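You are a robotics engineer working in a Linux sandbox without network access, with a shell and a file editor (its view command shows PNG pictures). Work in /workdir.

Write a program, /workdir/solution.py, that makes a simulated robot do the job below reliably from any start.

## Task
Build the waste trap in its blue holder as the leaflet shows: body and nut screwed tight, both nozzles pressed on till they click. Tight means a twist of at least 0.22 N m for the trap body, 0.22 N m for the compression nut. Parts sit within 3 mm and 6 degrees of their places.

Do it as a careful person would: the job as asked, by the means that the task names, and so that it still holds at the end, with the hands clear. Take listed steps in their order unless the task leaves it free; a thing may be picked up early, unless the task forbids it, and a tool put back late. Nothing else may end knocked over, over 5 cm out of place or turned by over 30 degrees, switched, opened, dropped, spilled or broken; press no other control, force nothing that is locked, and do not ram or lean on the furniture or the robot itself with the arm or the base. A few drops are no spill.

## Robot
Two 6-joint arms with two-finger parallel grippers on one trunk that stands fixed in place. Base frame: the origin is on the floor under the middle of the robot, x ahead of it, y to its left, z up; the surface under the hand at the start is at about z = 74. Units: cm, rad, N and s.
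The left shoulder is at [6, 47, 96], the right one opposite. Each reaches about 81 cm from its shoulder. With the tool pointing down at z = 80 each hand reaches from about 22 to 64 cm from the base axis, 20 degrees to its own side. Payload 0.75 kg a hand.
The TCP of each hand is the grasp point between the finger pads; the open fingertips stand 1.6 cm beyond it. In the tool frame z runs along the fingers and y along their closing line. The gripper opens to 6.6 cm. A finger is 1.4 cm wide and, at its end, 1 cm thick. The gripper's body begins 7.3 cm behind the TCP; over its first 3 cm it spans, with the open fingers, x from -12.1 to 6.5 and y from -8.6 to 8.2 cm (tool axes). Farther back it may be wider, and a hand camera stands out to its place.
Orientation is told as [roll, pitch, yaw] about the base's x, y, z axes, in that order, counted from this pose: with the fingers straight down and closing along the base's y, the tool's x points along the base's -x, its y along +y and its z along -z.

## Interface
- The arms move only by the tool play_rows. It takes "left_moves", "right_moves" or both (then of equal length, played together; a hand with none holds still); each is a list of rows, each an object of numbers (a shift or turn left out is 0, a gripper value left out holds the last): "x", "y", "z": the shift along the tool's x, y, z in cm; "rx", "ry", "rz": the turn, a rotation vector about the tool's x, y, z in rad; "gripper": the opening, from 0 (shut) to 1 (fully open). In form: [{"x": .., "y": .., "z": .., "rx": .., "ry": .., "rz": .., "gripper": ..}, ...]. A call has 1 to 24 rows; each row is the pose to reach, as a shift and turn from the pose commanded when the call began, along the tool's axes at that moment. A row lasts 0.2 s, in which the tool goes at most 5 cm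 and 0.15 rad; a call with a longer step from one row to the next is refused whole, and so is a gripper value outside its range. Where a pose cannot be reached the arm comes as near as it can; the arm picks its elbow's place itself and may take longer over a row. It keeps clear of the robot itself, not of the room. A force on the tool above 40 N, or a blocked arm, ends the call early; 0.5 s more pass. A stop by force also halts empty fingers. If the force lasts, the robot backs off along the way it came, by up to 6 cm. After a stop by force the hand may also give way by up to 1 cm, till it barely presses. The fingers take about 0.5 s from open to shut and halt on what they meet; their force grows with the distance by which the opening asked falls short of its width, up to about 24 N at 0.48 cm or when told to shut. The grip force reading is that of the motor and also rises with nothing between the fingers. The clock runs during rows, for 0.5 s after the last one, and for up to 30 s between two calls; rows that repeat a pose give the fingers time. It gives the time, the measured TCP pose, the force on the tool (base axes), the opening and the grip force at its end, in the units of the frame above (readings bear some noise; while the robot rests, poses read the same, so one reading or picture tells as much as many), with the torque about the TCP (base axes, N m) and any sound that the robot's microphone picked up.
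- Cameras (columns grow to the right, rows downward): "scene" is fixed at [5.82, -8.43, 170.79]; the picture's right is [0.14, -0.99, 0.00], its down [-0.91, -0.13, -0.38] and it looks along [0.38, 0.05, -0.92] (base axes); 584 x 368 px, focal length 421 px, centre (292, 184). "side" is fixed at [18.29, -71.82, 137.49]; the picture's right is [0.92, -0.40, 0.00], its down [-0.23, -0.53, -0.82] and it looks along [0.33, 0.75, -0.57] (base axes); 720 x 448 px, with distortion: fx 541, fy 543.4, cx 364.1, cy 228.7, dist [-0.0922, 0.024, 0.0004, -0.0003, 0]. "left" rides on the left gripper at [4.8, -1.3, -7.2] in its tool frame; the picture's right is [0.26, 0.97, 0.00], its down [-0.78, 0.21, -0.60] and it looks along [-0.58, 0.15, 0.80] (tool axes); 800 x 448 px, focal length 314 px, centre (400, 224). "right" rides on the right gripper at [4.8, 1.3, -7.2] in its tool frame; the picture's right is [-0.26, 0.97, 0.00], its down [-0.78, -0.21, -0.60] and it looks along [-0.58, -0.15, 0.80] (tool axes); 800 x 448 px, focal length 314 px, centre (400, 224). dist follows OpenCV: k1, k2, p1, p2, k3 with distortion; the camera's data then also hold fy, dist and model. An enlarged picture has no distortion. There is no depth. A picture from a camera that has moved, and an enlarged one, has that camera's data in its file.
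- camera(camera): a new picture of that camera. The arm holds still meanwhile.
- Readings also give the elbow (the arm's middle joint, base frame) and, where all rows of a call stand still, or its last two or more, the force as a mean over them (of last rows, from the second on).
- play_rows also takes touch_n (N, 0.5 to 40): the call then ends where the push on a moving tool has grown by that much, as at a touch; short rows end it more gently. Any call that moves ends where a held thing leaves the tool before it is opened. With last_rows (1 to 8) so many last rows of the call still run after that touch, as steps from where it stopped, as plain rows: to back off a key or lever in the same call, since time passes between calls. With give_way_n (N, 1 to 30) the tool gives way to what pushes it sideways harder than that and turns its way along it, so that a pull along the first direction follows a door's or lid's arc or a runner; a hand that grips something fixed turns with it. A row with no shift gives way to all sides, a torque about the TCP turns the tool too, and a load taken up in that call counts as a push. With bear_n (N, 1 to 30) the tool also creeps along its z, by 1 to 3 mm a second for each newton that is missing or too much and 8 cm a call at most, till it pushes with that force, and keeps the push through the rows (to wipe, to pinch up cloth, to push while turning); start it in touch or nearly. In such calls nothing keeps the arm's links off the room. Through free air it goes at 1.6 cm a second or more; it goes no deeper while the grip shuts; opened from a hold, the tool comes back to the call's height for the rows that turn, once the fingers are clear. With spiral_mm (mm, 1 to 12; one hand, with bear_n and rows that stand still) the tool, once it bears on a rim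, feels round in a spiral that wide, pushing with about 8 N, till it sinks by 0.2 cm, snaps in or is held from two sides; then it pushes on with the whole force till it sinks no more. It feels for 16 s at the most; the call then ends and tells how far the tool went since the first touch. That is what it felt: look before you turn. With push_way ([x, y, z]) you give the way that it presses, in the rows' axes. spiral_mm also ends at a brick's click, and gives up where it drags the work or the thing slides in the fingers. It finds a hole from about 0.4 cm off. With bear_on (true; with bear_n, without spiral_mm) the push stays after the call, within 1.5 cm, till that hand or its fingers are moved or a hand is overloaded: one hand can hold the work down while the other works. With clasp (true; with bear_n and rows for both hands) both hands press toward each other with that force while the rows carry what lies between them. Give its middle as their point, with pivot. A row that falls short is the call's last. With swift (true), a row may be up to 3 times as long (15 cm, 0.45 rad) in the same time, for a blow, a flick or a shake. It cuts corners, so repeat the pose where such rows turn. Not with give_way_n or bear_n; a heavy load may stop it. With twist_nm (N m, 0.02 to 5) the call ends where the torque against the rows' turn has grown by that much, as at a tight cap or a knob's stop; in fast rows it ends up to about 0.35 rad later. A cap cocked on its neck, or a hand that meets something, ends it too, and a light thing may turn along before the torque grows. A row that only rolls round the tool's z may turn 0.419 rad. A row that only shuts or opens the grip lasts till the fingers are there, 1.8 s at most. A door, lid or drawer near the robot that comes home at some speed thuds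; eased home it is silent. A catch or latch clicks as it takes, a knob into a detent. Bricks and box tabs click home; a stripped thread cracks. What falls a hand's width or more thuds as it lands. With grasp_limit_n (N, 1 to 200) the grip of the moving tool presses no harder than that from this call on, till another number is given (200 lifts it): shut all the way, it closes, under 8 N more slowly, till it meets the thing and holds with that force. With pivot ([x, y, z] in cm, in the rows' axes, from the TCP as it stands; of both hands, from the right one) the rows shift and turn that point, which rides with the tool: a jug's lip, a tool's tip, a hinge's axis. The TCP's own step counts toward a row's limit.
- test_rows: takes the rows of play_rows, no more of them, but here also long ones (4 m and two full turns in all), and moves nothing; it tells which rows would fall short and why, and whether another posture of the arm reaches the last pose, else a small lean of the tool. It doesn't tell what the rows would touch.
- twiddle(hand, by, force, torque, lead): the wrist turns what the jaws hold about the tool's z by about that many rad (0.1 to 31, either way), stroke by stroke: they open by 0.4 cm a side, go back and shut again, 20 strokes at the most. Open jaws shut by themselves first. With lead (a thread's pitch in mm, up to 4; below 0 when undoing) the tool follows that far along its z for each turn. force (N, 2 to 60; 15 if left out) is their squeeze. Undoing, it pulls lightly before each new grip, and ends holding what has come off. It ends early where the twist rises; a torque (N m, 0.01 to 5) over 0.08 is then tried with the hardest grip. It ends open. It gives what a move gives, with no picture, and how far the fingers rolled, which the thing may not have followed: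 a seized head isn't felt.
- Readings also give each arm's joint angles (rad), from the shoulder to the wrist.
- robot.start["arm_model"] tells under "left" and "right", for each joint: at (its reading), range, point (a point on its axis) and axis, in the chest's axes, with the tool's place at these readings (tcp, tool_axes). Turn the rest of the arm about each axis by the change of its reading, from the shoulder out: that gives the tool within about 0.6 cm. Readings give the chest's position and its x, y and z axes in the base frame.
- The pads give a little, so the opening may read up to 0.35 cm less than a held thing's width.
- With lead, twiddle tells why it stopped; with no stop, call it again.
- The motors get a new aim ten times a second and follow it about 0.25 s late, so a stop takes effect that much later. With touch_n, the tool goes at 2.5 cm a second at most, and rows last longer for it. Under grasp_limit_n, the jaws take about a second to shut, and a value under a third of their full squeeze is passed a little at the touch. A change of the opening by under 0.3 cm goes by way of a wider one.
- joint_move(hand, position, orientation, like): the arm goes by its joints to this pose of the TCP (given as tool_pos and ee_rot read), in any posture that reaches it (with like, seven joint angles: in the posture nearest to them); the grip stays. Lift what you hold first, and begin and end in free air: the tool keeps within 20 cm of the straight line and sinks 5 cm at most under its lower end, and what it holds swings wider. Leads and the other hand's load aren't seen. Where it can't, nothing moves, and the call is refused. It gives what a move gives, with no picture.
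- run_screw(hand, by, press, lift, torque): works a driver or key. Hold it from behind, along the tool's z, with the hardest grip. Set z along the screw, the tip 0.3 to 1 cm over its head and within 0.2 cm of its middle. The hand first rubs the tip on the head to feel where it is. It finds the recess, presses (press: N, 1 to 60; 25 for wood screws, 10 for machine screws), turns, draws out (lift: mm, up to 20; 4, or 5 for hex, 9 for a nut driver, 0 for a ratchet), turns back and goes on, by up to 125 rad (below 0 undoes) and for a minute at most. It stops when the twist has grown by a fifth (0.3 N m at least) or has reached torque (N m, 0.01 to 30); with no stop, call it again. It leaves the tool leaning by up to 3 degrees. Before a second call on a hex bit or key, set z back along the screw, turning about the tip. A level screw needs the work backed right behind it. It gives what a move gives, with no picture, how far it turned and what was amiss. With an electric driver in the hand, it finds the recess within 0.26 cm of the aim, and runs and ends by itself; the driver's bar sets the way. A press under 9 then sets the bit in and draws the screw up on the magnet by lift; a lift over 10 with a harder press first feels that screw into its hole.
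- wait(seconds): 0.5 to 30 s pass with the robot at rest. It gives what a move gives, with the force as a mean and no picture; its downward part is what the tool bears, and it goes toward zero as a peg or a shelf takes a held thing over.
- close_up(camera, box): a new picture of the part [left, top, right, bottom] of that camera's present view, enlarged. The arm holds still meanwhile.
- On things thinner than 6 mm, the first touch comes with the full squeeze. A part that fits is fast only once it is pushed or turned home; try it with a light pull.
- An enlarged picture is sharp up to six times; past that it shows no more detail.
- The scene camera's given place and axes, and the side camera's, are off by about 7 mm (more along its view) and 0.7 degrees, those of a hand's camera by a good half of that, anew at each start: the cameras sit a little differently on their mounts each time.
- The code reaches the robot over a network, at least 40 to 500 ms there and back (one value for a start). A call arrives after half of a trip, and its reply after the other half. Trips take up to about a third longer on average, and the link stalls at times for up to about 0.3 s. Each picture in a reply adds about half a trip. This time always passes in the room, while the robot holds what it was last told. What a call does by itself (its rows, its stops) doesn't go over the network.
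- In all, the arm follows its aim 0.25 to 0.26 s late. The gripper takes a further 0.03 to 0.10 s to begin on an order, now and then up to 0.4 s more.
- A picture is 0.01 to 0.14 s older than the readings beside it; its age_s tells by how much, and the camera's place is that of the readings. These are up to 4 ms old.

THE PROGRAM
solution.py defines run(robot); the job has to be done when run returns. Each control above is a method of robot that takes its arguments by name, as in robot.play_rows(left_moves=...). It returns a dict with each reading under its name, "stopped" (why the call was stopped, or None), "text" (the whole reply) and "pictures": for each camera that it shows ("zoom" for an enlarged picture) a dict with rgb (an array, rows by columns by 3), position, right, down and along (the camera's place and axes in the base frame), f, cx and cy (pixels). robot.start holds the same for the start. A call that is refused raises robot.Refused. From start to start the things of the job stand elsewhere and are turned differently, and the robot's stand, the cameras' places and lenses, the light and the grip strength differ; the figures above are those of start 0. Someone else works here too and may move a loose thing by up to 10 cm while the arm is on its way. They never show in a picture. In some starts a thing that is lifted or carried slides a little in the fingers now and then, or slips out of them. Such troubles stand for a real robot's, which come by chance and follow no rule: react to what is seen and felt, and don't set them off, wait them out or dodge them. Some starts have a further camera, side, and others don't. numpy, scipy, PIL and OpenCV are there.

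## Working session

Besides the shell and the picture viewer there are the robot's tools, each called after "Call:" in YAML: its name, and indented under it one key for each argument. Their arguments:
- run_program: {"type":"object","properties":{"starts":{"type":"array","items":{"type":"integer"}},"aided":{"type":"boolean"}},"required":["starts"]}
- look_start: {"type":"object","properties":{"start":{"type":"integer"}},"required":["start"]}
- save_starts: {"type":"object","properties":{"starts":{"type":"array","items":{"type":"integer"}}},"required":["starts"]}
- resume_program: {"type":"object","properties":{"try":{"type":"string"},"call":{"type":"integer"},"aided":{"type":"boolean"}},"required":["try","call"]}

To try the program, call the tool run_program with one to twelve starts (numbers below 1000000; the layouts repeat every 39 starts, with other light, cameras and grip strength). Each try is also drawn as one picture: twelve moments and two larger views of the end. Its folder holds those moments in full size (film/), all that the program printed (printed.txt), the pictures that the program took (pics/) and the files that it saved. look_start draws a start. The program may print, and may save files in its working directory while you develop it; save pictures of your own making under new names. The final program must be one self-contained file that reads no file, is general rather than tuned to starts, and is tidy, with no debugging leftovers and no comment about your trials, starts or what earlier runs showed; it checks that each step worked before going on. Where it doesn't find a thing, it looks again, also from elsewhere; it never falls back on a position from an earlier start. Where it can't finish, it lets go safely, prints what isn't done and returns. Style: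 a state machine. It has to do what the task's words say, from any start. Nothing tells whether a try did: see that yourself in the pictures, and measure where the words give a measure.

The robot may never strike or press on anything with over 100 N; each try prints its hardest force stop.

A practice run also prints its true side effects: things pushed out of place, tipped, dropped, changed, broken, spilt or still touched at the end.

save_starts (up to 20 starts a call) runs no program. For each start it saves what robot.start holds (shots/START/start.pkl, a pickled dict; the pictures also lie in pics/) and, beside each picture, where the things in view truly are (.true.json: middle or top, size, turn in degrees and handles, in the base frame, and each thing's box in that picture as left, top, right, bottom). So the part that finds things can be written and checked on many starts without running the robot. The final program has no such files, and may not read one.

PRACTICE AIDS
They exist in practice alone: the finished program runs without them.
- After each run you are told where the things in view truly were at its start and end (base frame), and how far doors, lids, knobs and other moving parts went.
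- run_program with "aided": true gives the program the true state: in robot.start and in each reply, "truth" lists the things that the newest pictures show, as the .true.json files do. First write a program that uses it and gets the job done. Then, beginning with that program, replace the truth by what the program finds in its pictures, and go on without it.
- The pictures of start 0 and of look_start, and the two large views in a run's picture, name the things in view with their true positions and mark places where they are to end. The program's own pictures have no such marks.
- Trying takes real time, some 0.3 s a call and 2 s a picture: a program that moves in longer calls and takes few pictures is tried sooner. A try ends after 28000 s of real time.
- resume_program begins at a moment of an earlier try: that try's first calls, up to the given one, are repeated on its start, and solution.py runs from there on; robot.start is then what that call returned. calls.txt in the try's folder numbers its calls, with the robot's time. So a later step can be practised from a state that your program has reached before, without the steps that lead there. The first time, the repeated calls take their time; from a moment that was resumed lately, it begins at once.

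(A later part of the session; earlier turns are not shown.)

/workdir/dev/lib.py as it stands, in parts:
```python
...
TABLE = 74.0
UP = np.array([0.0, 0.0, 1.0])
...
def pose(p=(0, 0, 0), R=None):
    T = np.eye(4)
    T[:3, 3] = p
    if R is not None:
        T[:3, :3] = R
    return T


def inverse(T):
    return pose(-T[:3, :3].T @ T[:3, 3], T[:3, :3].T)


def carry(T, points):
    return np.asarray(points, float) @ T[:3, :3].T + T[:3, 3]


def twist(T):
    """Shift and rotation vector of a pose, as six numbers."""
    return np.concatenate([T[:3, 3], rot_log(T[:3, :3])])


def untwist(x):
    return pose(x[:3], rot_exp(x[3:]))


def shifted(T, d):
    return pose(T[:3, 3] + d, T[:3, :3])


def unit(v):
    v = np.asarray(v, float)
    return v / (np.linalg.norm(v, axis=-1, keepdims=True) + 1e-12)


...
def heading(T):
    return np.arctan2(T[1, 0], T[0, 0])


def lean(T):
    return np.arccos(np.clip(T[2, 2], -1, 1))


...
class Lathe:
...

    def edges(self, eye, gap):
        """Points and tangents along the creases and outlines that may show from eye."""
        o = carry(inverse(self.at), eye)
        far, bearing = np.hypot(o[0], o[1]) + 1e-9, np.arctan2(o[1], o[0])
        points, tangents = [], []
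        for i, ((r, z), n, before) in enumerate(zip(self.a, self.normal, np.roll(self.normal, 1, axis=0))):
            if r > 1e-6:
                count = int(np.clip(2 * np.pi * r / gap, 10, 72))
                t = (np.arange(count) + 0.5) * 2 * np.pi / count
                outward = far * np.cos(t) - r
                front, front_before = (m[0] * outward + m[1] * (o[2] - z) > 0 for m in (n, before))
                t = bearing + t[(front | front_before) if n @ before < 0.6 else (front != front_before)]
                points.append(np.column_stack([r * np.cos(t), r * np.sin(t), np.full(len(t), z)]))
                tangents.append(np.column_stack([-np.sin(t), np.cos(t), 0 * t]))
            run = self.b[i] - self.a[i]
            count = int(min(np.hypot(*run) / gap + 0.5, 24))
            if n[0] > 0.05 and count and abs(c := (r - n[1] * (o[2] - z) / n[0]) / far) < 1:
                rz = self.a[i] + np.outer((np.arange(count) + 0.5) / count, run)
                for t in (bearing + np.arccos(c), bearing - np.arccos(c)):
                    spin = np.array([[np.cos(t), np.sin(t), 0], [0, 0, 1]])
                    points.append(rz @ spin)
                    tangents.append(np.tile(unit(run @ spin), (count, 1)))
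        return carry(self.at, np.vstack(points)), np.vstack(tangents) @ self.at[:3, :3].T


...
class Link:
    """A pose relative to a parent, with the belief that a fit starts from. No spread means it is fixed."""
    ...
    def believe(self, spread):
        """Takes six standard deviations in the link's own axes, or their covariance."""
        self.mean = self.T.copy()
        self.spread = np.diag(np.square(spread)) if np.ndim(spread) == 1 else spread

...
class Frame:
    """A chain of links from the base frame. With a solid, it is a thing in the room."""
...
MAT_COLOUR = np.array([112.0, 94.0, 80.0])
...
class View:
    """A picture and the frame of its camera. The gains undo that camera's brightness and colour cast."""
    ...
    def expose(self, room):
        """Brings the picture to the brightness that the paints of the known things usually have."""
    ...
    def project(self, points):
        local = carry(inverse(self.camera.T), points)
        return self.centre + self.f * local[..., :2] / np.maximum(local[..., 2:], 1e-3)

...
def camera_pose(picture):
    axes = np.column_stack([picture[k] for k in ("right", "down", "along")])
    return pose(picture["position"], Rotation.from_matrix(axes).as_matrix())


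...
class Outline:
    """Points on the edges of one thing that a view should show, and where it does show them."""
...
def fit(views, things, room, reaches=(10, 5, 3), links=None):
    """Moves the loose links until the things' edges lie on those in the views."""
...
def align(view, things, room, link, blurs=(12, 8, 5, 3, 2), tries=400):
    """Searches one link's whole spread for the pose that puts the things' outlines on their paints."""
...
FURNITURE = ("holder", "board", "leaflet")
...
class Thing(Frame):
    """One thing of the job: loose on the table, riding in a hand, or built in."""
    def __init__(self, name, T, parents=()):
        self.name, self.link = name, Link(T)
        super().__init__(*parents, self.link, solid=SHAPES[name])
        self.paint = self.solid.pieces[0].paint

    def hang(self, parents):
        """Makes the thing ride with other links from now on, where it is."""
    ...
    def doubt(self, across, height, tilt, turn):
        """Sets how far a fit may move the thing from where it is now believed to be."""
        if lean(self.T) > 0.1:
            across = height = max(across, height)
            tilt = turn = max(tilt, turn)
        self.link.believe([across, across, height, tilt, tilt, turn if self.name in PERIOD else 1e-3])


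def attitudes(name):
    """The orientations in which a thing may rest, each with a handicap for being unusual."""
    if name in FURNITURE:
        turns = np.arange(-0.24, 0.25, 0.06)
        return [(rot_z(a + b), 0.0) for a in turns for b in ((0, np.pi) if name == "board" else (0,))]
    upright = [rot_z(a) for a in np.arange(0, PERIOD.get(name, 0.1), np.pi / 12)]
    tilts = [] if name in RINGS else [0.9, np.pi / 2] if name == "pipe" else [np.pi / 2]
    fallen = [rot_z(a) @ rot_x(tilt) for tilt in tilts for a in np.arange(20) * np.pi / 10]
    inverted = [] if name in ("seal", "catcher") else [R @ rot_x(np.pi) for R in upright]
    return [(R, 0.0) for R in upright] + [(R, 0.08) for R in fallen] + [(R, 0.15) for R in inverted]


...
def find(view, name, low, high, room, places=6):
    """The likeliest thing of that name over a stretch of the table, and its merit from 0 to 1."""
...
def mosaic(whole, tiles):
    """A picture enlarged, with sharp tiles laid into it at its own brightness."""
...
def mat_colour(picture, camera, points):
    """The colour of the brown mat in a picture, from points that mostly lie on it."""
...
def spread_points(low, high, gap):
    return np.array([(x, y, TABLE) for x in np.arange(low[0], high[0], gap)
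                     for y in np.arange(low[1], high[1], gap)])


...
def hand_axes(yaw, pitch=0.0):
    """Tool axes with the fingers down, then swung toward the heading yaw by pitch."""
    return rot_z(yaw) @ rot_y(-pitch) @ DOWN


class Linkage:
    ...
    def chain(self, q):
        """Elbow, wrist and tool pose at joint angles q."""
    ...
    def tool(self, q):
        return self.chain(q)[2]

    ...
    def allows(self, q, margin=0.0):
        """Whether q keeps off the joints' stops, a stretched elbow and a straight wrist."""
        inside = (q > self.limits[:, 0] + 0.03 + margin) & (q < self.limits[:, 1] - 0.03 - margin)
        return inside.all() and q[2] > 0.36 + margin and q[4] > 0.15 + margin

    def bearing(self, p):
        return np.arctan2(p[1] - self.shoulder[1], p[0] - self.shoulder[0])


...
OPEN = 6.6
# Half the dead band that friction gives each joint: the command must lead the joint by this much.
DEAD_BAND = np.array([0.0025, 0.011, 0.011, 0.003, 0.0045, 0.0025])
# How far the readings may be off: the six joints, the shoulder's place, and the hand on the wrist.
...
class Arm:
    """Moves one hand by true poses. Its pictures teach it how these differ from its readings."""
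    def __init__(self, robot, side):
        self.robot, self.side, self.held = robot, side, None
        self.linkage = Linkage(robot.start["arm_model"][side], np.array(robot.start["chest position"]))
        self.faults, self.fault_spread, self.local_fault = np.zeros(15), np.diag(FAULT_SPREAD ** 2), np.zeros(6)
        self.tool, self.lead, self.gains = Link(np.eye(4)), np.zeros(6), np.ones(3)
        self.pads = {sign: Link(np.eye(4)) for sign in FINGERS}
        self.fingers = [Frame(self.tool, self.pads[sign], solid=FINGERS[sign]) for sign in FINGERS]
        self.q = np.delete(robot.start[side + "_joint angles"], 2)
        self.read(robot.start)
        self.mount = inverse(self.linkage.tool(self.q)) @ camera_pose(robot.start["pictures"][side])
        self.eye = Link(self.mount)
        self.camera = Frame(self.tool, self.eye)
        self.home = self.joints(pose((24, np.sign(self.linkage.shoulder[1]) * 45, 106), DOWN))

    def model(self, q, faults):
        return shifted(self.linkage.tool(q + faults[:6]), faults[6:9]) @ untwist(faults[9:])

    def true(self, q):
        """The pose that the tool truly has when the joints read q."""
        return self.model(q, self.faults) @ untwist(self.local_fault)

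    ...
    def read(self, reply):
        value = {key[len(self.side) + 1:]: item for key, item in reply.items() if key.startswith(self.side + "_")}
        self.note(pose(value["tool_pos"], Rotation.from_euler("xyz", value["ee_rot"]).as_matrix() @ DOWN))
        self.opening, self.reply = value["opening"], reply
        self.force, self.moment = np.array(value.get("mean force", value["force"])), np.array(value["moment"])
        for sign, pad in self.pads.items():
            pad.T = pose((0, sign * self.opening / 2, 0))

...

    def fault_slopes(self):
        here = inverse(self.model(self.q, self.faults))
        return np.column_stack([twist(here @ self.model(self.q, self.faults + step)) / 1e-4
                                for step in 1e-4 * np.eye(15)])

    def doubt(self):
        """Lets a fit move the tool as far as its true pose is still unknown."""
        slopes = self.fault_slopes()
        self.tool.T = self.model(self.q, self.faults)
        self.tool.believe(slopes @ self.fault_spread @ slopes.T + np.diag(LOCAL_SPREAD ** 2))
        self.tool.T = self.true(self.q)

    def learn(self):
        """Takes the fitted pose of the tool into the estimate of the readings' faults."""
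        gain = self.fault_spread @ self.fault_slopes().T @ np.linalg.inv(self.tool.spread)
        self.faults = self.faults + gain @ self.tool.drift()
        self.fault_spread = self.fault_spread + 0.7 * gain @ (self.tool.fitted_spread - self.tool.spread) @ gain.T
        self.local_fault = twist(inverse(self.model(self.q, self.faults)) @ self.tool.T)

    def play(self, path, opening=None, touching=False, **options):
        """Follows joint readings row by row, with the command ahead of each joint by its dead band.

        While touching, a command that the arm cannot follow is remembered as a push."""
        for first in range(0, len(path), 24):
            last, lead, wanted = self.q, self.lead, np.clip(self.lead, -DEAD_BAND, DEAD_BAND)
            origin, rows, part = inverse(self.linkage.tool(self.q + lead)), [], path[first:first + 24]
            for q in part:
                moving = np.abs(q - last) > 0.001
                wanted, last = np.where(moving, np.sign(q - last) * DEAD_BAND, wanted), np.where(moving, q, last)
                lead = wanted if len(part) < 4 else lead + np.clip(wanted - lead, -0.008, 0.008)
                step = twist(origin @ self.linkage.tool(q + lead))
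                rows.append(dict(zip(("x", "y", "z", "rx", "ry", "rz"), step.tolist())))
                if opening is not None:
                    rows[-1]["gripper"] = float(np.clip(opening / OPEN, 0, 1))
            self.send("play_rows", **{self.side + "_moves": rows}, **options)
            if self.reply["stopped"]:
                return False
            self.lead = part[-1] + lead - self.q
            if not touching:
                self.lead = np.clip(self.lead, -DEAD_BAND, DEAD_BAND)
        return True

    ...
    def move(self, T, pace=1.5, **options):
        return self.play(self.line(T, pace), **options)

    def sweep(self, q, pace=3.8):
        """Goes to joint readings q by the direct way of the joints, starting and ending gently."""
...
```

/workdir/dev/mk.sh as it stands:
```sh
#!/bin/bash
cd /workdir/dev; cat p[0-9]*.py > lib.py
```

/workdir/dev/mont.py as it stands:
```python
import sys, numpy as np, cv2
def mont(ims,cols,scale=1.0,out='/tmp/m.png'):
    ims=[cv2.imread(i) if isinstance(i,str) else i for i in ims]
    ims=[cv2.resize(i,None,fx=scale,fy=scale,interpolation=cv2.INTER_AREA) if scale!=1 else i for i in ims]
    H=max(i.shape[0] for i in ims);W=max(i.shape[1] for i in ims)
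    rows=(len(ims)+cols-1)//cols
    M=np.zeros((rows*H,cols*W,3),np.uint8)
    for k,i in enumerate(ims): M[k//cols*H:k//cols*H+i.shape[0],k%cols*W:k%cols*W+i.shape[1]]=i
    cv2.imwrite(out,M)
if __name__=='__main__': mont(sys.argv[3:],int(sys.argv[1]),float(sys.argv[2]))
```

```bash
cd /workdir; cat dev/e4.py 2>/dev/null | head -60; ls -t /tmp/*.py | head -20; for f in /tmp/h.py /tmp/i.py; do [ -f $f ] && cat $f; done
```

```text
def run(robot):
    x=X(robot); h='right'
    K=Linkage(robot.start['arm_model'][h],np.array(robot.start['chest position']))
    p=np.array([42.,-8.,95.]); R=ori(K.bearing(p))
    x.go(h,p,R,step=3)
    for i in range(3): x.call('wait',tag='rest',seconds=2)
    b=K.bearing(p); rad=np.array([np.cos(b),np.sin(b),0]); tan=np.array([-np.sin(b),np.cos(b),0])
    for name,d in(('tan',tan),('rad',rad),('z',UP)):
        for k in list(range(1,9))+list(range(7,-9,-1))+list(range(-7,1)):
            x.go(h,p+d*k*.15,R,hold=0); x.log[-1]['tag']=f'{name} {k}'
    for name,d in(('rtan',tan),('rrad',rad),('rz',UP)):
        for k in list(range(1,6))+list(range(4,-6,-1))+list(range(-4,1)):
            x.go(h,p,rv(d*k*.008)@R,hold=0); x.log[-1]['tag']=f'{name} {k}'
    for sp in(.1,.3,1.):
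        for k in (1,2,3,2,1,0):
            x.go(h,p-UP*k*1.5,R,step=sp,hold=0); x.log[-1]['tag']=f'down{sp} {k}'
    x.save()
/tmp/f.py
/tmp/j.py
/tmp/k.py
/tmp/i.py
/tmp/h.py
/tmp/d2.py
/tmp/d.py
/tmp/c.py
/tmp/b.py
/tmp/a.py
/tmp/g.py
/tmp/e.py
import sys,pickle,time; sys.path.insert(0,'/workdir/dev')
from tr import *; from data import *; from mont import mont; from viz import draw
np.set_printoptions(linewidth=200,suppress=True,precision=3)
S={}; ims=[]; keep=[]
def matgain(pic,cam,H):
    v=View(pic,cam); g=np.array([(H[0]+a,H[1]+b,74) for a in np.arange(-11,12,.7) for b in np.arange(-23,24,.7)])
    px=v.project(g); px=px[v.holds(px)]
    c=lookup(v.rgb,px[:,None])[:,0]; sh=shades(c); ok=(sh[:,1]>.03)&(sh[:,1]<.22)&(sh[:,0]>3.9)
    return np.median(c[ok],0),ok.sum()
for s in (0,1,6,9,12,14,15,19,20,21,22,23):
    L=load(s); T=all_truth(L); room=truth_room(T)
    hub=[t for t in T if t['name']=='white jet']; hub=min(hub,key=lambda t:t['centre'][1])['centre']
    H=np.array([hub[0]+7.8,hub[1]-33.4]); room.append(mk('holder',Link(pose((*H,74)),[.1,.1,.002,1e-4,1e-4,.01])))
    l=Link(camera_pose(L['scene']),[.7]*3+[.012]*3); cam=Frame(l)
    m,_=matgain(L['scene'],cam,H); 
    v=View(L['scene'],cam,[112,94,80]/m); align(v,room,room,l,(4,3,2,1)); fit([v],room,room,(3,2),links=[l])
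    vs=[]; out=f'{s} H{H} scene {m.round()} '
    for t in L['tiles']:
        m,n=matgain(t,cam,H)
        if n>100: vs.append(View(t,cam,[112,94,80]/m)); out+=f'{m.round()}'
    fit(vs,room,room,(5,3),links=[l]); fit(vs,room[-1:],room,(5,3),links=room[-1].links); rooms=[room]*len(vs); out+=f' dH {twist(inverse(room[-1].links[0].mean)@room[-1].T)[[0,1,5]].round(2)}'
    for h,(pic,st) in L['look'].items():
        lk=Link(rpyT(st,h),[.6]*3+[.05]*3); e=Link(EYE[h],[.3,.3,.4]+[.004]*3)
        v=View(pic,Frame(e)); r=fingers([],6.62); align(v,r,r,e); fit([v],r,r,(8,4,2))
        cam=Frame(lk,e); m,n=matgain(pic,cam,H); v=View(pic,cam,[112,94,80]/m); r=room+fingers([lk],6.62)
        align(v,room,r,lk); fit([v],room,r,links=[lk]); d=twist(inverse(lk.mean)@lk.T)
        out+=f'\n    {h} {m.round()} {d[:3].round(2)} {np.degrees(d[3:]).round(1)} eye {twist(inverse(e.mean)@e.T)[:3].round(2)}'; vs.append(v); rooms.append(r)
    print(out)
    for v,r in zip(vs,rooms):
        px=np.mgrid[4:v.size[0]-4:3,4:v.size[1]-4:3].reshape(2,-1).T.astype(float)
        dep,nor,pa,ix=cast([(t.solid,t.T) for t in r],v.camera.T[:3,3],v.rays(px))
        pa2=pa.reshape(len(range(4,v.size[0]-4,3)),-1); core=(ndimage.minimum_filter(pa2,3)==ndimage.maximum_filter(pa2,3)).ravel()
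        sh=lookup(v.shade,px[:,None])[:,0]
        for p in set(pa)-{0}:
            q=sh[(pa==p)&(core if p not in(YELLOW,RED) else True)]
            if len(q)>5: S.setdefault(p,[]).append(np.r_[np.percentile(q[:,0],[10,50,90]),np.percentile(q[:,1],[10,50,90]),np.percentile(q[:,2],[10,50,90]),v.f>320])
        v.maps={}
    keep.append((s,vs,rooms))
names='NOTHING MAT SLATE SAGE WHITE GREY YELLOW RED GREEN BLUE BLACK STEEL'.split()
for p,a in S.items():
    a=np.array(a)
    for k in(1,0):
        b=a[a[:,-1]==k][:,:-1]
        if len(b): print(names[p],'scene' if k else 'hand ',len(b),'med',np.median(b,0),'sd of med',b.std(0)[[1,4,7]])
for s,vs,rooms in keep:
    for v in vs: v.shade=None; v.rgb=v.rgb.astype(np.float16)
pickle.dump(keep,open('/tmp/keep.pkl','wb'))
import sys,pickle,time,glob,json; sys.path.insert(0,'/workdir/dev')
from tr import *; from data import *
names={}
for s in (0,1,6,9,12,14,15,19,20,21,22,23):
    L=load(s); T=all_truth(L)
    hub=min([t for t in T if t['name']=='white jet'],key=lambda t:t['centre'][1])['centre']; H=np.array([hub[0]+7.8,hub[1]-33.4,74])
    for t in T:
        if t['name'] not in NAME or t['name']=='parts board': names.setdefault(t['name'],set()).add((tuple((t['centre']-H).round().astype(int).tolist()),tuple(t['size']),int(t['yaw'])))
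for n,v in names.items(): print(n,len(v),sorted(v)[:12 if 'leaf' in n or 'board' in n else 1])
for d in ('003_start8','004_start8','005_start8'):
    print([t for t in all_truth(pickle.load(open(f'/workdir/runs/{d}/log.pkl','rb'))) if t['size'][0]>39])
```

```bash
cd /workdir/dev; python3 - <<'EOF'
import re
s=open('p1_solid.py').read()
s=s.replace('''    def edges(self, eye, gap):
        """Points and tangents along the creases''','''    def distance(self, points):
        """How far points are from the piece, with its hollows filled."""
        local, outer = carry(inverse(self.at), points), self.normal[:, 0] > 0.05
        a, b = self.a[outer], self.b[outer]
        beside = np.hypot(local[:, :1], local[:, 1:2]) - np.maximum(a[:, 0], b[:, 0])
        beyond = np.maximum(a[:, 1] - local[:, 2:], local[:, 2:] - b[:, 1])
        inside = np.minimum(np.maximum(beside, beyond), 0)
        return (np.hypot(np.maximum(beside, 0), np.maximum(beyond, 0)) + inside).min(axis=1)

    def edges(self, eye, gap):
        """Points and tangents along the creases''')
s=s.replace('''    def edges(self, eye, gap):
        points, tangents = [np.zeros((0, 3))]''','''    def distance(self, points):
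        return (points @ self.planes[:, :3].T + self.planes[:, 3]).max(axis=1)

    def edges(self, eye, gap):
        points, tangents = [np.zeros((0, 3))]''')
open('p1_solid.py','w').write(s)

s=open('p7_arm.py').read()
s=s.replace("DEAD_BAND = np.array([0.0025, 0.011, 0.011, 0.003, 0.0045, 0.0025])","DEAD_BAND = np.array([0.002, 0.013, 0.008, 0.0035, 0.003, 0.002])\nSTICKING = 0.004")
s=s.replace("self.lead = np.clip(self.lead, -DEAD_BAND, DEAD_BAND)\n        return","self.lead = np.clip(self.lead, -DEAD_BAND - STICKING, DEAD_BAND + STICKING)\n        return")
s=s.replace("moving = np.abs(q - last) > 0.001","moving = np.abs(q - last) > 0.0015")
open('p7_arm.py','w').write(s)
EOF
cat > p8_room.py <<'EOF'
# ---------------------------------------------------------------- what is known of the room

PARTS = ("pipe", "body", "bottom", "nut", "nozzle", "nozzle", "catcher", "seal", "cone", "washer", "valve", "valve")
# Stretches of the table, counted from the holder, on which things are looked for.
STRETCH = {"board": ((11, -6), (23, 6)), "leaflet": ((24, -20), (40, 20))}
BENCH = ((-14, -40), (29, 40))
FOUND = 0.3


class Room:
    """The things on the bench, as the scene camera and the hands' cameras have shown them."""

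    def __init__(self, robot, arms):
        self.robot, self.arms, self.things, self.holder = robot, arms, [], None
        self.scene = Frame(Link(camera_pose(robot.start["pictures"]["scene"]), [0.7] * 3 + [0.012] * 3))
        self.gains = np.ones(3)

    def named(self, name):
        return [thing for thing in self.things if thing.name == name]

    def without(self, *left_out):
        return [thing for thing in self.things if thing not in left_out]

    def in_sight(self):
        """Everything that a picture may show."""
        return self.things + [finger for arm in self.arms for finger in arm.fingers]

    def stretch(self, name):
        return self.holder.T[:2, 3] + np.array(STRETCH.get(name, BENCH))

    def overview(self):
        """A sharp view of the bench from the scene camera, or None if the holder doesn't show."""
        whole = self.robot.camera(camera="scene")["pictures"]["scene"]
        if self.holder is None:
            self.gains = MAT_COLOUR / mat_colour(whole, self.scene, spread_points((33, -14), (55, 18), 0.7))
            merit, holder = find(View(whole, self.scene, self.gains), "holder", (20, -30), (65, 30), [])
            if merit < FOUND:
                return None
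            self.holder, self.things = holder, [holder, Thing("mat", np.eye(4), [holder.link])]
        view = View(whole, self.scene)
        pixels = view.project(spread_points(*self.stretch("bench"), 2.0))
        pixels, size = pixels[view.holds(pixels, 0)], view.size / 3
        low, span = pixels.min(axis=0), np.ptp(pixels, axis=0)
        corners = itertools.product(*(np.linspace(a, a + max(b - c, 0), int(b / c) + 1)
                                      for a, b, c in zip(low, span, size)))
        boxes = [np.r_[corner, corner + size].tolist() for corner in np.minimum(list(corners), view.size - size)
                 if ((pixels > corner) & (pixels < corner + size)).all(axis=1).sum() > 8]
        tiles = [self.robot.close_up(camera="scene", box=box)["pictures"]["zoom"] for box in boxes]
        view = View(mosaic(whole, tiles), self.scene, self.gains)
        view.expose(self.things)
        return view

    def search(self, view, name, stretch=None):
        """Adds the thing of that name to the room if the view shows it."""
        stretch = self.stretch(name) if stretch is None else stretch
        merit, thing = find(view, name, *stretch, self.things)
        if merit < 0.45 and name in ("pipe", "body", "bottom"):
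            again = find(view, name, *stretch, self.without(*self.named("leaflet")), 14)
            merit, thing = max((merit, thing), again, key=lambda result: result[0])
        if merit < (FOUND if name in PARTS else 0.15):
            return None
        self.things.append(thing)
        return thing

    def missing(self):
        wanted = ("board", "leaflet") + PARTS
        return [name for i, name in enumerate(wanted) if len(self.named(name)) <= wanted[:i].count(name)]

    def calibrate(self, overview):
        """Ties the scene camera, both hands and all things together. The hands must face the bench."""
        shown = self.without(*self.named("mat"))
        for thing in shown:
            thing.doubt(3.0, *((0.01, 0.001) if thing.name in FURNITURE else (0.05, 0.02)), 0.1)
        fit([overview], shown, self.things, (5, 3))
        views = [overview]
        for arm in self.arms:
            picture = self.robot.camera(camera=arm.side)["pictures"][arm.side]
            mat = carry(self.holder.T, spread_points((-11, -23), (12, 23), 0.7) - TABLE * UP)
            arm.gains = MAT_COLOUR / mat_colour(picture, arm.camera, mat)
            views.append(View(picture, arm.camera, arm.gains))
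            arm.find_fingers(views[-1])
            arm.tool.believe([1.5] * 3 + [0.06] * 3)
            align(views[-1], shown, self.in_sight(), arm.tool)
            fit(views[-1:], shown, self.in_sight(), links=[arm.tool])
            views[-1].expose(self.in_sight())
            fitted = arm.tool.T
            arm.doubt()
            arm.tool.T = fitted
        fit(views, shown, self.in_sight(), (6, 4, 3))
        for arm in self.arms:
            arm.learn()
        for link in self.scene.links + self.holder.links:
            link.believe(None)
        return views

    def look(self, arm, loosened=(), target=None, zoom=1.0, helper=None):
        """Takes a picture from a hand, and fits that hand and the things in view to it.

        The loosened things keep the doubt that they were given; the others hardly move."""
        view = arm.view(target, zoom)
        view.expose(self.in_sight())
        eye = view.camera.T
        shown = [thing for thing in self.without(*self.named("mat"))
                 if 0 < (thing.middle - eye[:3, 3]) @ eye[:3, 2] < 45]
        for thing in shown:
            if thing not in loosened:
                thing.trust()
        arm.doubt()
        if np.abs(arm.q - arm.fitted_at).max() > 0.25:
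            align(view, [thing for thing in shown if thing is not arm.held], self.in_sight(), arm.tool)
        fit([view], shown, self.in_sight())
        arm.learn()
        return view


EOF
cat > p9_plan.py <<'EOF'
# ---------------------------------------------------------------- keeping clear, and choosing grasps

def lattice(x, y, z, gap):
    return np.array(list(itertools.product(*(np.linspace(a, b, int((b - a) / gap) + 2) for a, b in (x, y, z)))))


def finger_points():
    depths = np.r_[np.arange(1.6, -1, -0.4), np.arange(-1.5, -7.4, -0.8)]
    known = [-7.3, -4, -3, 0, 1.6]
    return np.array([(x, y, z) for z in depths
                     for x in np.linspace(np.interp(z, known, [-3.4, -2.3, -1.9, -0.8, -0.7]),
                                          np.interp(z, known, [3.3, 3.0, 1.8, 1.2, 0.9]), 3)
                     for y in np.interp(z, known, [0.7, 0.5, 0.4, 0, 0]) + np.array([0, np.interp(z, known, [1.8, 1.8, 1.8, 1.2, 1.0])])])


FINGER_POINTS = finger_points()
BODY_POINTS = np.vstack([lattice((-3.3, 2.6), (-8.6, 8.6), (-10.4, -7.2), 2.0),
                         lattice((-4, 3.5), (-4, 4), (-20, -10), 3.0),
                         lattice((-12.2, -3), (-2.8, 2.8), (-14, -7.3), 2.5),
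                         lattice((2.5, 6.6), (-2.8, 2.8), (-11, -6.8), 2.0)])


def hand_points(opening):
    """Points all over the gripper in the tool frame, and the room that each needs beyond the fingertips'."""
    finger = FINGER_POINTS + [0, opening / 2, 0]
    points = np.vstack([finger, finger * [1, -1, 1], BODY_POINTS])
    return points, np.clip(-0.1 * points[:, 2], 0, 0.8)


def clearance(points, needs, things, enough):
    """How far the points keep from the things beyond their needs, up to enough."""
    least = enough
    for thing in things:
        local = carry(inverse(thing.T), points)
        for piece, (middle, radius) in zip(thing.solid.pieces, thing.solid.balls):
            near = ((local - middle) ** 2).sum(axis=1) < (radius + needs + enough) ** 2
            if near.any():
                least = min(least, (piece.distance(local[near]) - needs[near]).min())
    return least


def arm_clearance(arm, q, things, enough):
    """How far the whole arm and its load keep from the things and the table at joint readings q."""
    T, (elbow, wrist, _) = arm.true(q), arm.linkage.chain(q)
    points, needs = hand_points(arm.opening)
    load = carry(arm.held.link.T, arm.held.solid.corners) if arm.held else np.zeros((0, 3))
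    points = np.vstack([carry(T, points), carry(T, load), np.linspace(elbow, wrist, 8)])
    needs = np.r_[needs, np.zeros(len(load)), np.full(8, 4.5)]
    return min(clearance(points, needs, things, enough), (points[:, 2] - needs).min() - TABLE)


def route(arm, goal, things):
    """Joint readings to sweep through to reach goal, as low as is safe, or None."""
    def raised(q, height):
        T = arm.true(q)
        inward = unit((arm.linkage.shoulder - T[:3, 3]) * [1, 1, 0])
        options = (arm.joints(shifted(T, height * (UP + pull * inward))) for pull in (0, 0.4, 0.8))
        return next((via for via in options if via is not None and arm.linkage.allows(via)), q)

    def slack(a, b):
        shares = np.linspace(0, 1, int(np.abs(b - a).max() / 0.05) + 2)[1:]
        return min(arm_clearance(arm, a + share * (b - a), things, 3.0) for share in shares)

    wanted = min(2.5, *(arm_clearance(arm, q, things, 3.0) - 0.3 for q in (arm.q, goal)))
    for up, down in sorted(itertools.product((0, 4, 9, 15, 22), repeat=2), key=sum):
        stops = [raised(arm.q, up)] * (up > 0) + [raised(goal, down)] * (down > 0) + [goal]
        if all(slack(a, b) >= wanted for a, b in zip([arm.q] + stops, stops)):
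            return stops
    return None


# For each part: its width where it is gripped, how high above its foot the fingertips end, and the usual pitch.
GRIPS = {"bottom": (5.64, 2.5, 0.2), "catcher": (1.3, 3.5, 0.2), "seal": (5.76, -0.25, 0.1), "body": (4.4, 6.1, 0.0),
         "cone": (4.29, 0.25, 0.1), "nut": (5.28, 0.6, 0.0), "pipe": (4.2, 9.9, 0.0), "valve": (1.2, 1.7, 0.2),
         "nozzle": (2.08, 1.6, 0.1), "washer": (3.98, 0.5, 0.1)}
PINCH = np.array([0.1, 0.0, 1.0])


def grasp(name, yaw, pitch):
    """The tool's pose in the frame of a part that it grips."""
    R = hand_axes(yaw, pitch)
    return pose(UP * (GRIPS[name][1] + 0.6 * np.cos(pitch) + 0.7 * abs(np.sin(pitch))) - R @ PINCH, R)


def ease(arm, T, opening, things, rise=5.0):
    """From 0 down: how comfortably the hand comes down to the pose T from above."""
    joints = [arm.joints(shifted(T, height * UP)) for height in (0, rise)]
    if any(q is None or not arm.linkage.allows(q, 0.04) for q in joints):
        return -np.inf
    points, needs = hand_points(opening)
    points = carry(T, points)
    if (points[:, 2] - 2 * needs).min() < TABLE - 0.1:
        return -np.inf
    swept = np.vstack([points + height * UP for height in (0, 0.4 * rise, rise)])
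    room = clearance(swept, np.tile(needs, 3), things, 0.6)
    strain = sum(max(0.8 - q[2], 0) + max(0.5 - q[4], 0) + 0.03 * q[5] ** 2 + 0.1 * q[3] ** 2 for q in joints) / 2
    return 2 * (room - 0.6) + 6 * min(room - 0.1, 0) - strain


class Transfer:
    """A way to take a thing from where it is to a goal pose with one hand."""

    def __init__(self, score, arm, hold, goal, opening):
        self.score, self.arm, self.hold, self.goal, self.opening = score, arm, hold, goal, opening


def best_transfer(arms, thing, holds, goals, others):
    """The easiest transfer with one of the (cost, grasp) holds to one of the (cost, pose) goals, or None."""
    width, best = GRIPS[thing.name][0], Transfer(-4.0, None, None, None, None)
    opening = min(width + 1.6, OPEN)
    picks = [(ease(arm, thing.T @ hold, opening, others) - cost, arm, hold) for arm in arms for cost, hold in holds]
    for score, arm, hold in sorted(picks, key=lambda pick: -pick[0])[:60]:
        for cost, goal in goals:
            if score - cost > best.score:
                total = score - cost + ease(arm, goal @ hold, min(width + 0.8, OPEN), others)
                if total > best.score:
                    best = Transfer(total, arm, hold, goal, opening)
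    return best if best.arm else None


EOF
python3 - <<'EOF'
s=open('/workdir/dev/p7_arm.py').read()
s=s.replace('''    def fault_slopes(self):''','''    def find_fingers(self, view):
        """Learns from the open fingers in a view how the camera truly sits on the hand."""
        self.eye.believe([0.3, 0.3, 0.4, 0.004, 0.004, 0.004])
        align(view, self.fingers, self.fingers, self.eye)
        fit([view], self.fingers, self.fingers, (8, 4, 2), [self.eye])
        self.eye.believe(None)

    def fault_slopes(self):''')
s=s.replace('''        self.local_fault = twist(inverse(self.model(self.q, self.faults)) @ self.tool.T)
''','''        self.local_fault, self.fitted_at = twist(inverse(self.model(self.q, self.faults)) @ self.tool.T), self.q
''')
s=s.replace('''        self.read(robot.start)
''','''        self.fitted_at = self.q
        self.read(robot.start)
''')
open('/workdir/dev/p7_arm.py','w').write(s)
s=open('/workdir/dev/p5_find.py').read()
s=s.replace('''        self.paint = self.solid.pieces[0].paint

    def hang''','''        self.paint, self.built = self.solid.pieces[0].paint, False

    def hang''')
s=s.replace('''

def attitudes(name):''','''
    def trust(self):
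        """Leaves a fit little freedom with a loose thing, and none with a fixed or a held one."""
        if self.built or self.name == "holder" or len(self.links) > 1:
            self.link.believe(None)
        else:
            self.doubt(0.1, 0.01, 0.002, 0.01)


def attitudes(name):''')
open('/workdir/dev/p5_find.py','w').write(s)
EOF
cat > devhook.py <<'EOF'


# ================================================================ DEV ONLY
import pickle, time, os, sys, traceback
NAME={'trap bottom':'bottom','crumb catcher':'catcher','large seal':'seal','cone washer':'cone','inlet pipe':'pipe','check valve':'valve','inlet washer':'washer','trap body':'body','compression nut':'nut','hose nozzle':'nozzle','parts board':'board'}
np.set_printoptions(precision=2,suppress=True,linewidth=200)
class Proxy:
    def __init__(s,robot): s.robot=robot; s.n=0; s.start=robot.start; s.Refused=robot.Refused; s.truth=robot.start.get('truth'); s.t=0
    def __getstate__(s): return dict(n=s.n,start=s.start,truth=None,t=s.t)
    def __getattr__(s,k):
        if k.startswith('__') or k=='robot': raise AttributeError(k)
        def call(**kw):
            r=getattr(s.robot,k)(**kw); s.n+=1; s.t=r.get('time',s.t)
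            if r.get('truth'): s.truth=r['truth']
            if k not in('camera','close_up'):
                lines=[l for l in r['text'].split('\n') if not l.startswith(('left','right','chest','time'))]
                if lines or r['stopped']: log(f'   [{s.n}] {k}: {r["stopped"]} | '+' '.join(lines)[:400])
            return r
        return call
def log(*a):
    with open('log.txt','a') as f: print(*a,file=f)
def draw(view,room,tag,spacing=5.0):
    im=np.clip(view.rgb[:,:,::-1],0,255).astype(np.uint8).copy()
    for t in room:
        o=Outline(view,t,room,spacing)
        for p in o.pixels:
            q=p.round().astype(int); im[q[1],q[0]]=(0,255,255) if hasattr(t,'name') else (255,0,255)
    cv2.imwrite(f'v_{tag}.jpg',im,[cv2.IMWRITE_JPEG_QUALITY,93])
def show(T): return f'{T[:3,3]} lean {np.degrees(lean(T)):.1f} yaw {np.degrees(heading(T)):.0f}'
def tw(x): return f'{x[:3]} {np.degrees(x[3:]).round(1)}'
_look=Room.look
def look(self,arm,*a,**k):
    t0=time.process_time(); f0,l0=arm.faults.copy(),arm.local_fault.copy(); before={t:t.T for t in self.things}
    view=_look(self,arm,*a,**k); d=twist(inverse(arm.model(arm.q,f0)@untwist(l0))@arm.tool.T)
    draw(view,self.in_sight(),f'{self.robot.n:03d}')
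    log(f'  look {self.robot.n} {arm.side} tool moved {tw(d)}', ' '.join(f'{t.name}{t.T[:3,3]-before[t][:3,3]}' for t in self.things if t in before and np.linalg.norm(t.T[:3,3]-before[t][:3,3])>.12), f'{time.process_time()-t0:.1f}s')
    return view
Room.look=look
def against_truth(room):
    out=''
    for t in room.things:
        c=[u for u in room.robot.truth or [] if NAME.get(u['name'])==t.name]
        if c:
            u=min(c,key=lambda u:np.linalg.norm(u['centre']-t.middle)); out+=f" {t.name}{(t.middle-u['centre']).round(1)}"
    return out
EOF
cat > e8.py <<'EOF'
def run(robot):
    robot=Proxy(robot); t0=time.process_time()
    arms=[Arm(robot,s) for s in('left','right')]; room=Room(robot,arms)
    for a in arms: a.sweep(a.home)
    v=room.overview()
    for n in room.missing(): room.search(v,n)
    log('missing',room.missing(),time.process_time()-t0); log(against_truth(room))
    for a in arms:
        p=np.array([room.holder.T[0,3]-12,room.holder.T[1,3]*.5+np.sign(a.linkage.shoulder[1])*24,102])
        a.sweep(a.joints(pose(p,hand_axes(a.linkage.bearing(p),.33))))
    truth=robot.truth
    vs=room.calibrate(v); robot.truth=truth
    for i,w in enumerate(vs): draw(w,room.in_sight(),f'cal{i}')
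    log('holder',show(room.holder.T),against_truth(room),time.process_time()-t0)
    for a in arms: log(a.side,a.faults[:6]*1e3,a.faults[6:],'eye',tw(twist(inverse(a.mount)@a.eye.T)))
    for a in arms: a.sweep(a.home)
    for name in('bottom','cone','valve','nut','pipe'):
        t=room.named(name)[0]
        if lean(t.T)>.5: continue
        holds=[(abs(p-GRIPS[name][2]),grasp(name,y,p)) for y in np.arange(16)*np.pi/8 for p in(-.2,0,.2,.45,.7)]
        t1=time.process_time()
        tr=best_transfer(arms,t,holds,[(0,t.T)],room.without(t,*room.named('mat')))
        if not tr: log(name,'no plan'); continue
        a=tr.arm; T=shifted(t.T@tr.hold,UP*5.5); stops=route(a,a.joints(T),room.things)
        log(name,a.side,'score',round(tr.score,2),a.joints(T),None if stops is None else len(stops),f'{time.process_time()-t1:.1f}s')
        if stops is None: continue
        for q in stops: a.sweep(q)
        t.doubt(.5,.05,.05,.1); room.look(a,[t]); room.look(a,[t])
        for q in route(a,a.home,room.things): a.sweep(q)
    for a in arms: log(a.side,a.faults[:6]*1e3,a.faults[6:])
EOF
sh mk.sh; cat lib.py devhook.py e8.py > ../solution.py; python3 -c "import ast;ast.parse(open('/workdir/solution.py').read())"
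```

```text
(no output)
```

Call:
run_program:
  starts: [2,19]
  aided: true

```text
start 2: the program ran to its end; ended at 83 s after 29 calls; force stops 0; side effects: none; picture: runs/011_start2/film.png
truly, at the start (base frame, cm): trap bottom middle [34.1, 14.0, 76.8], turned 10.0 degrees; crumb catcher middle [44.2, 15.7, 76.5], turned -27.0 degrees; large seal middle [58.5, 6.0, 75.8], turned -90.0 degrees; cone washer middle [50.8, -5.8, 74.4], turned 82.0 degrees; inlet pipe middle [48.1, -16.1, 79.7], turned 170.0 degrees; check valve middle [33.3, -8.1, 75.4], turned 124.0 degrees; check valve middle [33.1, -0.5, 75.4], turned 132.0 degrees; inlet washer middle [36.2, -22.1, 74.6], turned 16.0 degrees; trap body middle [46.0, 6.8, 77.9], turned -19.0 degrees; compression nut middle [53.4, -34.1, 75.1], turned 16.0 degrees; hose nozzle middle [35.2, 4.9, 76.2], turned -33.0 degrees; hose nozzle middle [40.4, -33.4, 76.2], turned 91.0 degrees; white jet middle [33.7, 24.4, 74.6], turned -90.0 degrees; hub nut middle [40.0, 25.0, 74.9], turned -90.0 degrees; cloth rail middle [39.9, -47.7, 74.7], turned -90.0 degrees; bearing washer middle [48.0, 25.8, 75.7], turned -90.0 degrees
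truly, at the end (base frame, cm): trap bottom middle [34.1, 14.0, 76.8], turned 10.0 degrees; crumb catcher middle [44.2, 15.7, 76.5], turned -27.0 degrees; large seal middle [58.5, 6.0, 75.8], turned -90.0 degrees; cone washer middle [50.8, -5.8, 74.4], turned 82.0 degrees; inlet pipe middle [48.1, -16.1, 79.7], turned 170.0 degrees; check valve middle [33.3, -8.1, 75.4], turned 124.0 degrees; check valve middle [33.1, -0.5, 75.4], turned 132.0 degrees; inlet washer middle [36.2, -22.1, 74.6], turned 16.0 degrees; trap body middle [46.0, 6.8, 77.9], turned -19.0 degrees; compression nut middle [53.4, -34.1, 75.1], turned 16.0 degrees; hose nozzle middle [35.2, 4.9, 76.2], turned -33.0 degrees; hose nozzle middle [40.4, -33.4, 76.2], turned 91.0 degrees; orange jet middle [33.7, 38.5, 74.8], turned -90.0 degrees; orange jet middle [33.7, 33.8, 74.8], turned -90.0 degrees; drain valve middle [40.0, 37.0, 75.1], turned -90.0 degrees; white jet middle [33.7, 29.1, 74.6], turned -90.0 degrees

start 19: the program ran to its end; ended at 96 s after 35 calls; force stops 0; side effects: none; picture: runs/011_start19/film.png
truly, at the start (base frame, cm): trap bottom middle [33.3, 7.0, 76.8], turned -96.0 degrees; crumb catcher middle [34.3, 16.9, 76.5], turned -114.0 degrees; large seal middle [61.7, 12.1, 75.8], turned -89.0 degrees; cone washer middle [37.2, -14.1, 74.4], turned 104.0 degrees; inlet pipe middle [49.1, -18.3, 79.7], turned -178.0 degrees; check valve middle [40.5, 15.2, 75.4], turned 28.0 degrees; check valve middle [31.9, -8.8, 75.4], turned -96.0 degrees; inlet washer middle [47.8, -5.1, 74.8], turned 146.0 degrees; trap body middle [49.4, 14.4, 77.9], turned -97.0 degrees; compression nut middle [33.9, -22.9, 75.1], turned 18.0 degrees; hose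 nozzle middle [50.1, 2.2, 76.2], turned -56.0 degrees; hose nozzle middle [51.1, -26.1, 76.2], turned -90.0 degrees; cloth rail middle [39.9, -37.7, 74.7], turned -90.0 degrees; caddy frame middle [55.5, -41.0, 77.0], turned -93.0 degrees; white jet middle [33.7, 34.4, 74.6], turned -90.0 degrees; drip dish middle [38.5, -60.5, 75.8], turned -90.0 degrees
truly, at the end (base frame, cm): trap bottom middle [33.3, 7.0, 76.8], turned -96.0 degrees; crumb catcher middle [34.3, 16.9, 76.5], turned -114.0 degrees; large seal middle [61.7, 12.1, 75.8], turned -89.0 degrees; cone washer middle [37.2, -14.1, 74.4], turned 104.0 degrees; inlet pipe middle [49.1, -18.3, 79.7], turned -178.0 degrees; check valve middle [40.5, 15.2, 75.4], turned 28.0 degrees; check valve middle [31.9, -8.8, 75.4], turned -96.0 degrees; inlet washer middle [47.8, -5.1, 74.8], turned 146.0 degrees; trap body middle [49.4, 14.4, 77.9], turned -97.0 degrees; compression nut middle [33.9, -22.9, 75.1], turned 18.0 degrees; hose nozzle middle [50.1, 2.2, 76.2], turned -56.0 degrees; hose nozzle middle [51.1, -26.1, 76.2], turned -90.0 degrees; orange jet middle [33.7, 43.8, 74.8], turned -90.0 degrees; orange jet middle [33.7, 48.5, 74.8], turned -90.0 degrees; white jet middle [33.7, 39.1, 74.6], turned -90.0 degrees; white jet middle [33.7, 34.4, 74.6], turned -90.0 degrees
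```

```bash
cd /workdir; cat runs/011_start2/log.txt runs/011_start19/log.txt; ls runs/011_start19
```

```text
missing [] 9.214502448
 pipe[-0.6  1.1 -0. ] body[-0.5  1.  -0.1] bottom[-0.6  0.9 -0. ] nut[-0.6  1.3 -0. ] nozzle[-0.5  1.1 -0. ] nozzle[-0.5  1.  -0. ] catcher[-0.5  1.  -0. ] seal[-0.6  1.1  0. ] cone[-0.6  1.1  0. ] washer[-0.5  1.1 -0. ] valve[-0.5  0.9 -0. ] valve[-0.5  1.1 -0. ]
holder [41.39 -8.74 74.  ] lean 0.0 yaw 0  pipe[-0.   0.3 -0. ] body[-0.2  0.3 -0.1] bottom[-0.3  0.2 -0. ] nut[ 0.   0.3 -0. ] nozzle[ 0.   0.2 -0. ] nozzle[-0.2  0.3 -0. ] catcher[-0.2  0.3 -0. ] seal[-0.1  0.4 -0. ] cone[-0.1  0.3  0. ] washer[-0.1  0.2 -0. ] valve[-0.1  0.2 -0. ] valve[-0.1  0.3 -0. ] 16.990025989
left [-0.93 -4.89 -0.66  7.83  1.34 39.58] [-0.08  0.13  0.06  0.01  0.   -0.04  0.   -0.   -0.  ] eye [ 0.05  0.44 -0.59] [0.1 0.  0.2]
right [ 1.21 -0.14  0.37  2.06 -6.67  9.94] [-0.1   0.1  -0.04  0.    0.01  0.01  0.   -0.    0.  ] eye [ 0.31 -0.12  0.46] [ 0.  -0.2  0.3]
bottom left score -0.0 [ 0.87  0.35  1.91 -0.03  0.68  0.01] 1 0.5s
  look 15 left tool moved [ 0.21 -0.19  0.01] [0.2 0.1 0. ]  1.7s
  look 16 left tool moved [-0.01 -0.01 -0.01] [ 0.  0. -0.]  0.6s
cone no plan
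valve right score -0.0 [ 1.03  0.66  1.38  0.03  0.9  -0.17] 1 1.1s
  look 19 right tool moved [ 0.1   0.06 -0.14] [0.1 0.2 0.1]  1.6s
  look 20 right tool moved [ 0.01  0.01 -0.  ] [-0. -0. -0.]  0.6s
nut right score -0.0 [ 0.27  0.66  1.41 -0.    1.07 -0.14] 1 0.5s
  look 23 right tool moved [-0.04 -0.14 -0.08] [ 0.1 -0.2 -0.1] nut[-0.04 -0.26 -0.  ] 1.0s
  look 24 right tool moved [0.   0.01 0.04] [-0. -0.  0.]  0.5s
pipe right score -0.0 [0.63 0.66 1.08 0.   1.41 0.01] 1 0.6s
  look 27 right tool moved [-0.17  0.2  -0.02] [-0.1  0.2 -0.1] board[ 0.04 -0.13  0.  ] nut[ 0.01  0.19 -0.  ] 1.8s
  look 28 right tool moved [ 0.01 -0.    0.01] [-0.  -0.1 -0. ]  0.8s
left [ 0.48 -4.72  1.28 12.87  1.98 37.37] [-0.2   0.16  0.07  0.01 -0.   -0.05  0.   -0.   -0.  ]
right [ 3.4   1.06  0.55  1.24 -7.87 12.11] [-0.08  0.06  0.09 -0.01  0.02 -0.1   0.    0.    0.  ]
missing [] 8.931929012
 pipe[-0.  -1.4  0.2] body[ 0.2 -0.5  0.2] bottom[-0.2 -0.7  0. ] nut[-0.4 -1.5  0. ] nozzle[ 0.1 -0.9  0. ] nozzle[-0.  -1.8  0. ] catcher[-0.1 -0.5  0. ] seal[ 0.5 -0.8  0.1] cone[-0.2 -1.3  0.1] washer[ 0.1 -1.1  0.3] valve[-0.3 -1.   0. ] valve[ 0.1 -0.6  0. ]
holder [41.61  1.08 74.  ] lean 0.0 yaw 0  pipe[0.1 0.  0.1] body[0.1 0.2 0.1] bottom[0.1 0.1 0. ] nut[0.1 0.  0. ] nozzle[0.1 0.1 0. ] nozzle[ 0.1 -0.   0. ] catcher[0.1 0.1 0. ] seal[0.2 0.2 0.1] cone[ 0.1 -0.   0.1] washer[0.2 0.  0.3] valve[0.1 0.1 0. ] valve[0.1 0.1 0. ] 16.60312227
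left [ -0.61   0.14  -4.41 -13.48   9.55 -12.24] [ 0.15 -0.06  0.18 -0.01  0.   -0.05 -0.    0.    0.  ] eye [-0.89  0.53 -0.63] [ 0.1 -0.2 -0.3]
right [ -0.27  -7.67  -2.36  22.39 -25.78  94.02] [-0.22 -0.06  0.01  0.01  0.01 -0.03  0.   -0.    0.01] eye [0.49 0.23 0.31] [-0.2  0.1 -0.1]
bottom right score -0.0 [ 1.1   0.92  0.88 -0.02  1.18 -0.08] 1 0.7s
  look 17 right tool moved [0.23 0.05 0.38] [ 0.1 -0.4  0.1]  1.7s
  look 18 right tool moved [-0.01  0.   -0.01] [-0.  0.  0.]  0.5s
cone right score -0.12 [ 0.85  0.47  1.78 -0.16  0.75  0.44] 1 0.4s
  look 21 right tool moved [ 0.13 -0.04 -0.08] [ 0.1  0.3 -0.2]  2.1s
  look 22 right tool moved [ 0.01 -0.   -0.01] [ 0. -0. -0.]  0.8s
valve left score -0.0 [ 1.13  0.95  0.84  0.03  1.15 -0.04] 1 0.6s
  look 25 left tool moved [-0.02 -0.21  0.07] [-0.  -0.  -0.1]  1.9s
  look 26 left tool moved [-0.01  0.01  0.01] [-0. -0. -0.]  0.5s
nut right score -0.02 [ 0.71  0.35  1.98 -0.02  0.86 -0.57] 1 0.4s
  look 29 right tool moved [-0.01  0.02  0.04] [0.1 0.1 0.1]  1.8s
  look 30 right tool moved [ 0.01 -0.   -0.02] [-0.  0.  0.]  0.7s
pipe right score -0.0 [ 0.59  0.66  1.09 -0.02  1.43  0.04] 1 0.5s
  look 33 right tool moved [-0.06 -0.02 -0.01] [ 0.1 -0.1 -0. ]  1.7s
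  look 34 right tool moved [ 0.02 -0.01 -0.01] [-0. -0. -0.]  0.6s
left [  1.53   1.23  -4.52 -14.17   7.89  -8.5 ] [ 0.08 -0.11  0.17 -0.01 -0.   -0.04 -0.    0.    0.  ]
right [  0.34  -1.76   3.46  18.76 -38.93  96.75] [-0.4  -0.23  0.05  0.01  0.01 -0.09  0.   -0.    0.01]
calls.txt
film
film.png
log.txt
pics
printed.txt
solution.py
v_017.jpg
v_018.jpg
v_021.jpg
v_022.jpg
v_025.jpg
v_026.jpg
v_029.jpg
v_030.jpg
v_033.jpg
v_034.jpg
v_cal0.jpg
v_cal1.jpg
v_cal2.jpg
```

```bash
cd /workdir; python3 dev/mont.py 2 1 runs/011_start19/v_018.jpg runs/011_start19/v_022.jpg runs/011_start19/v_026.jpg runs/011_start19/v_034.jpg
```

```text
(no output)
```

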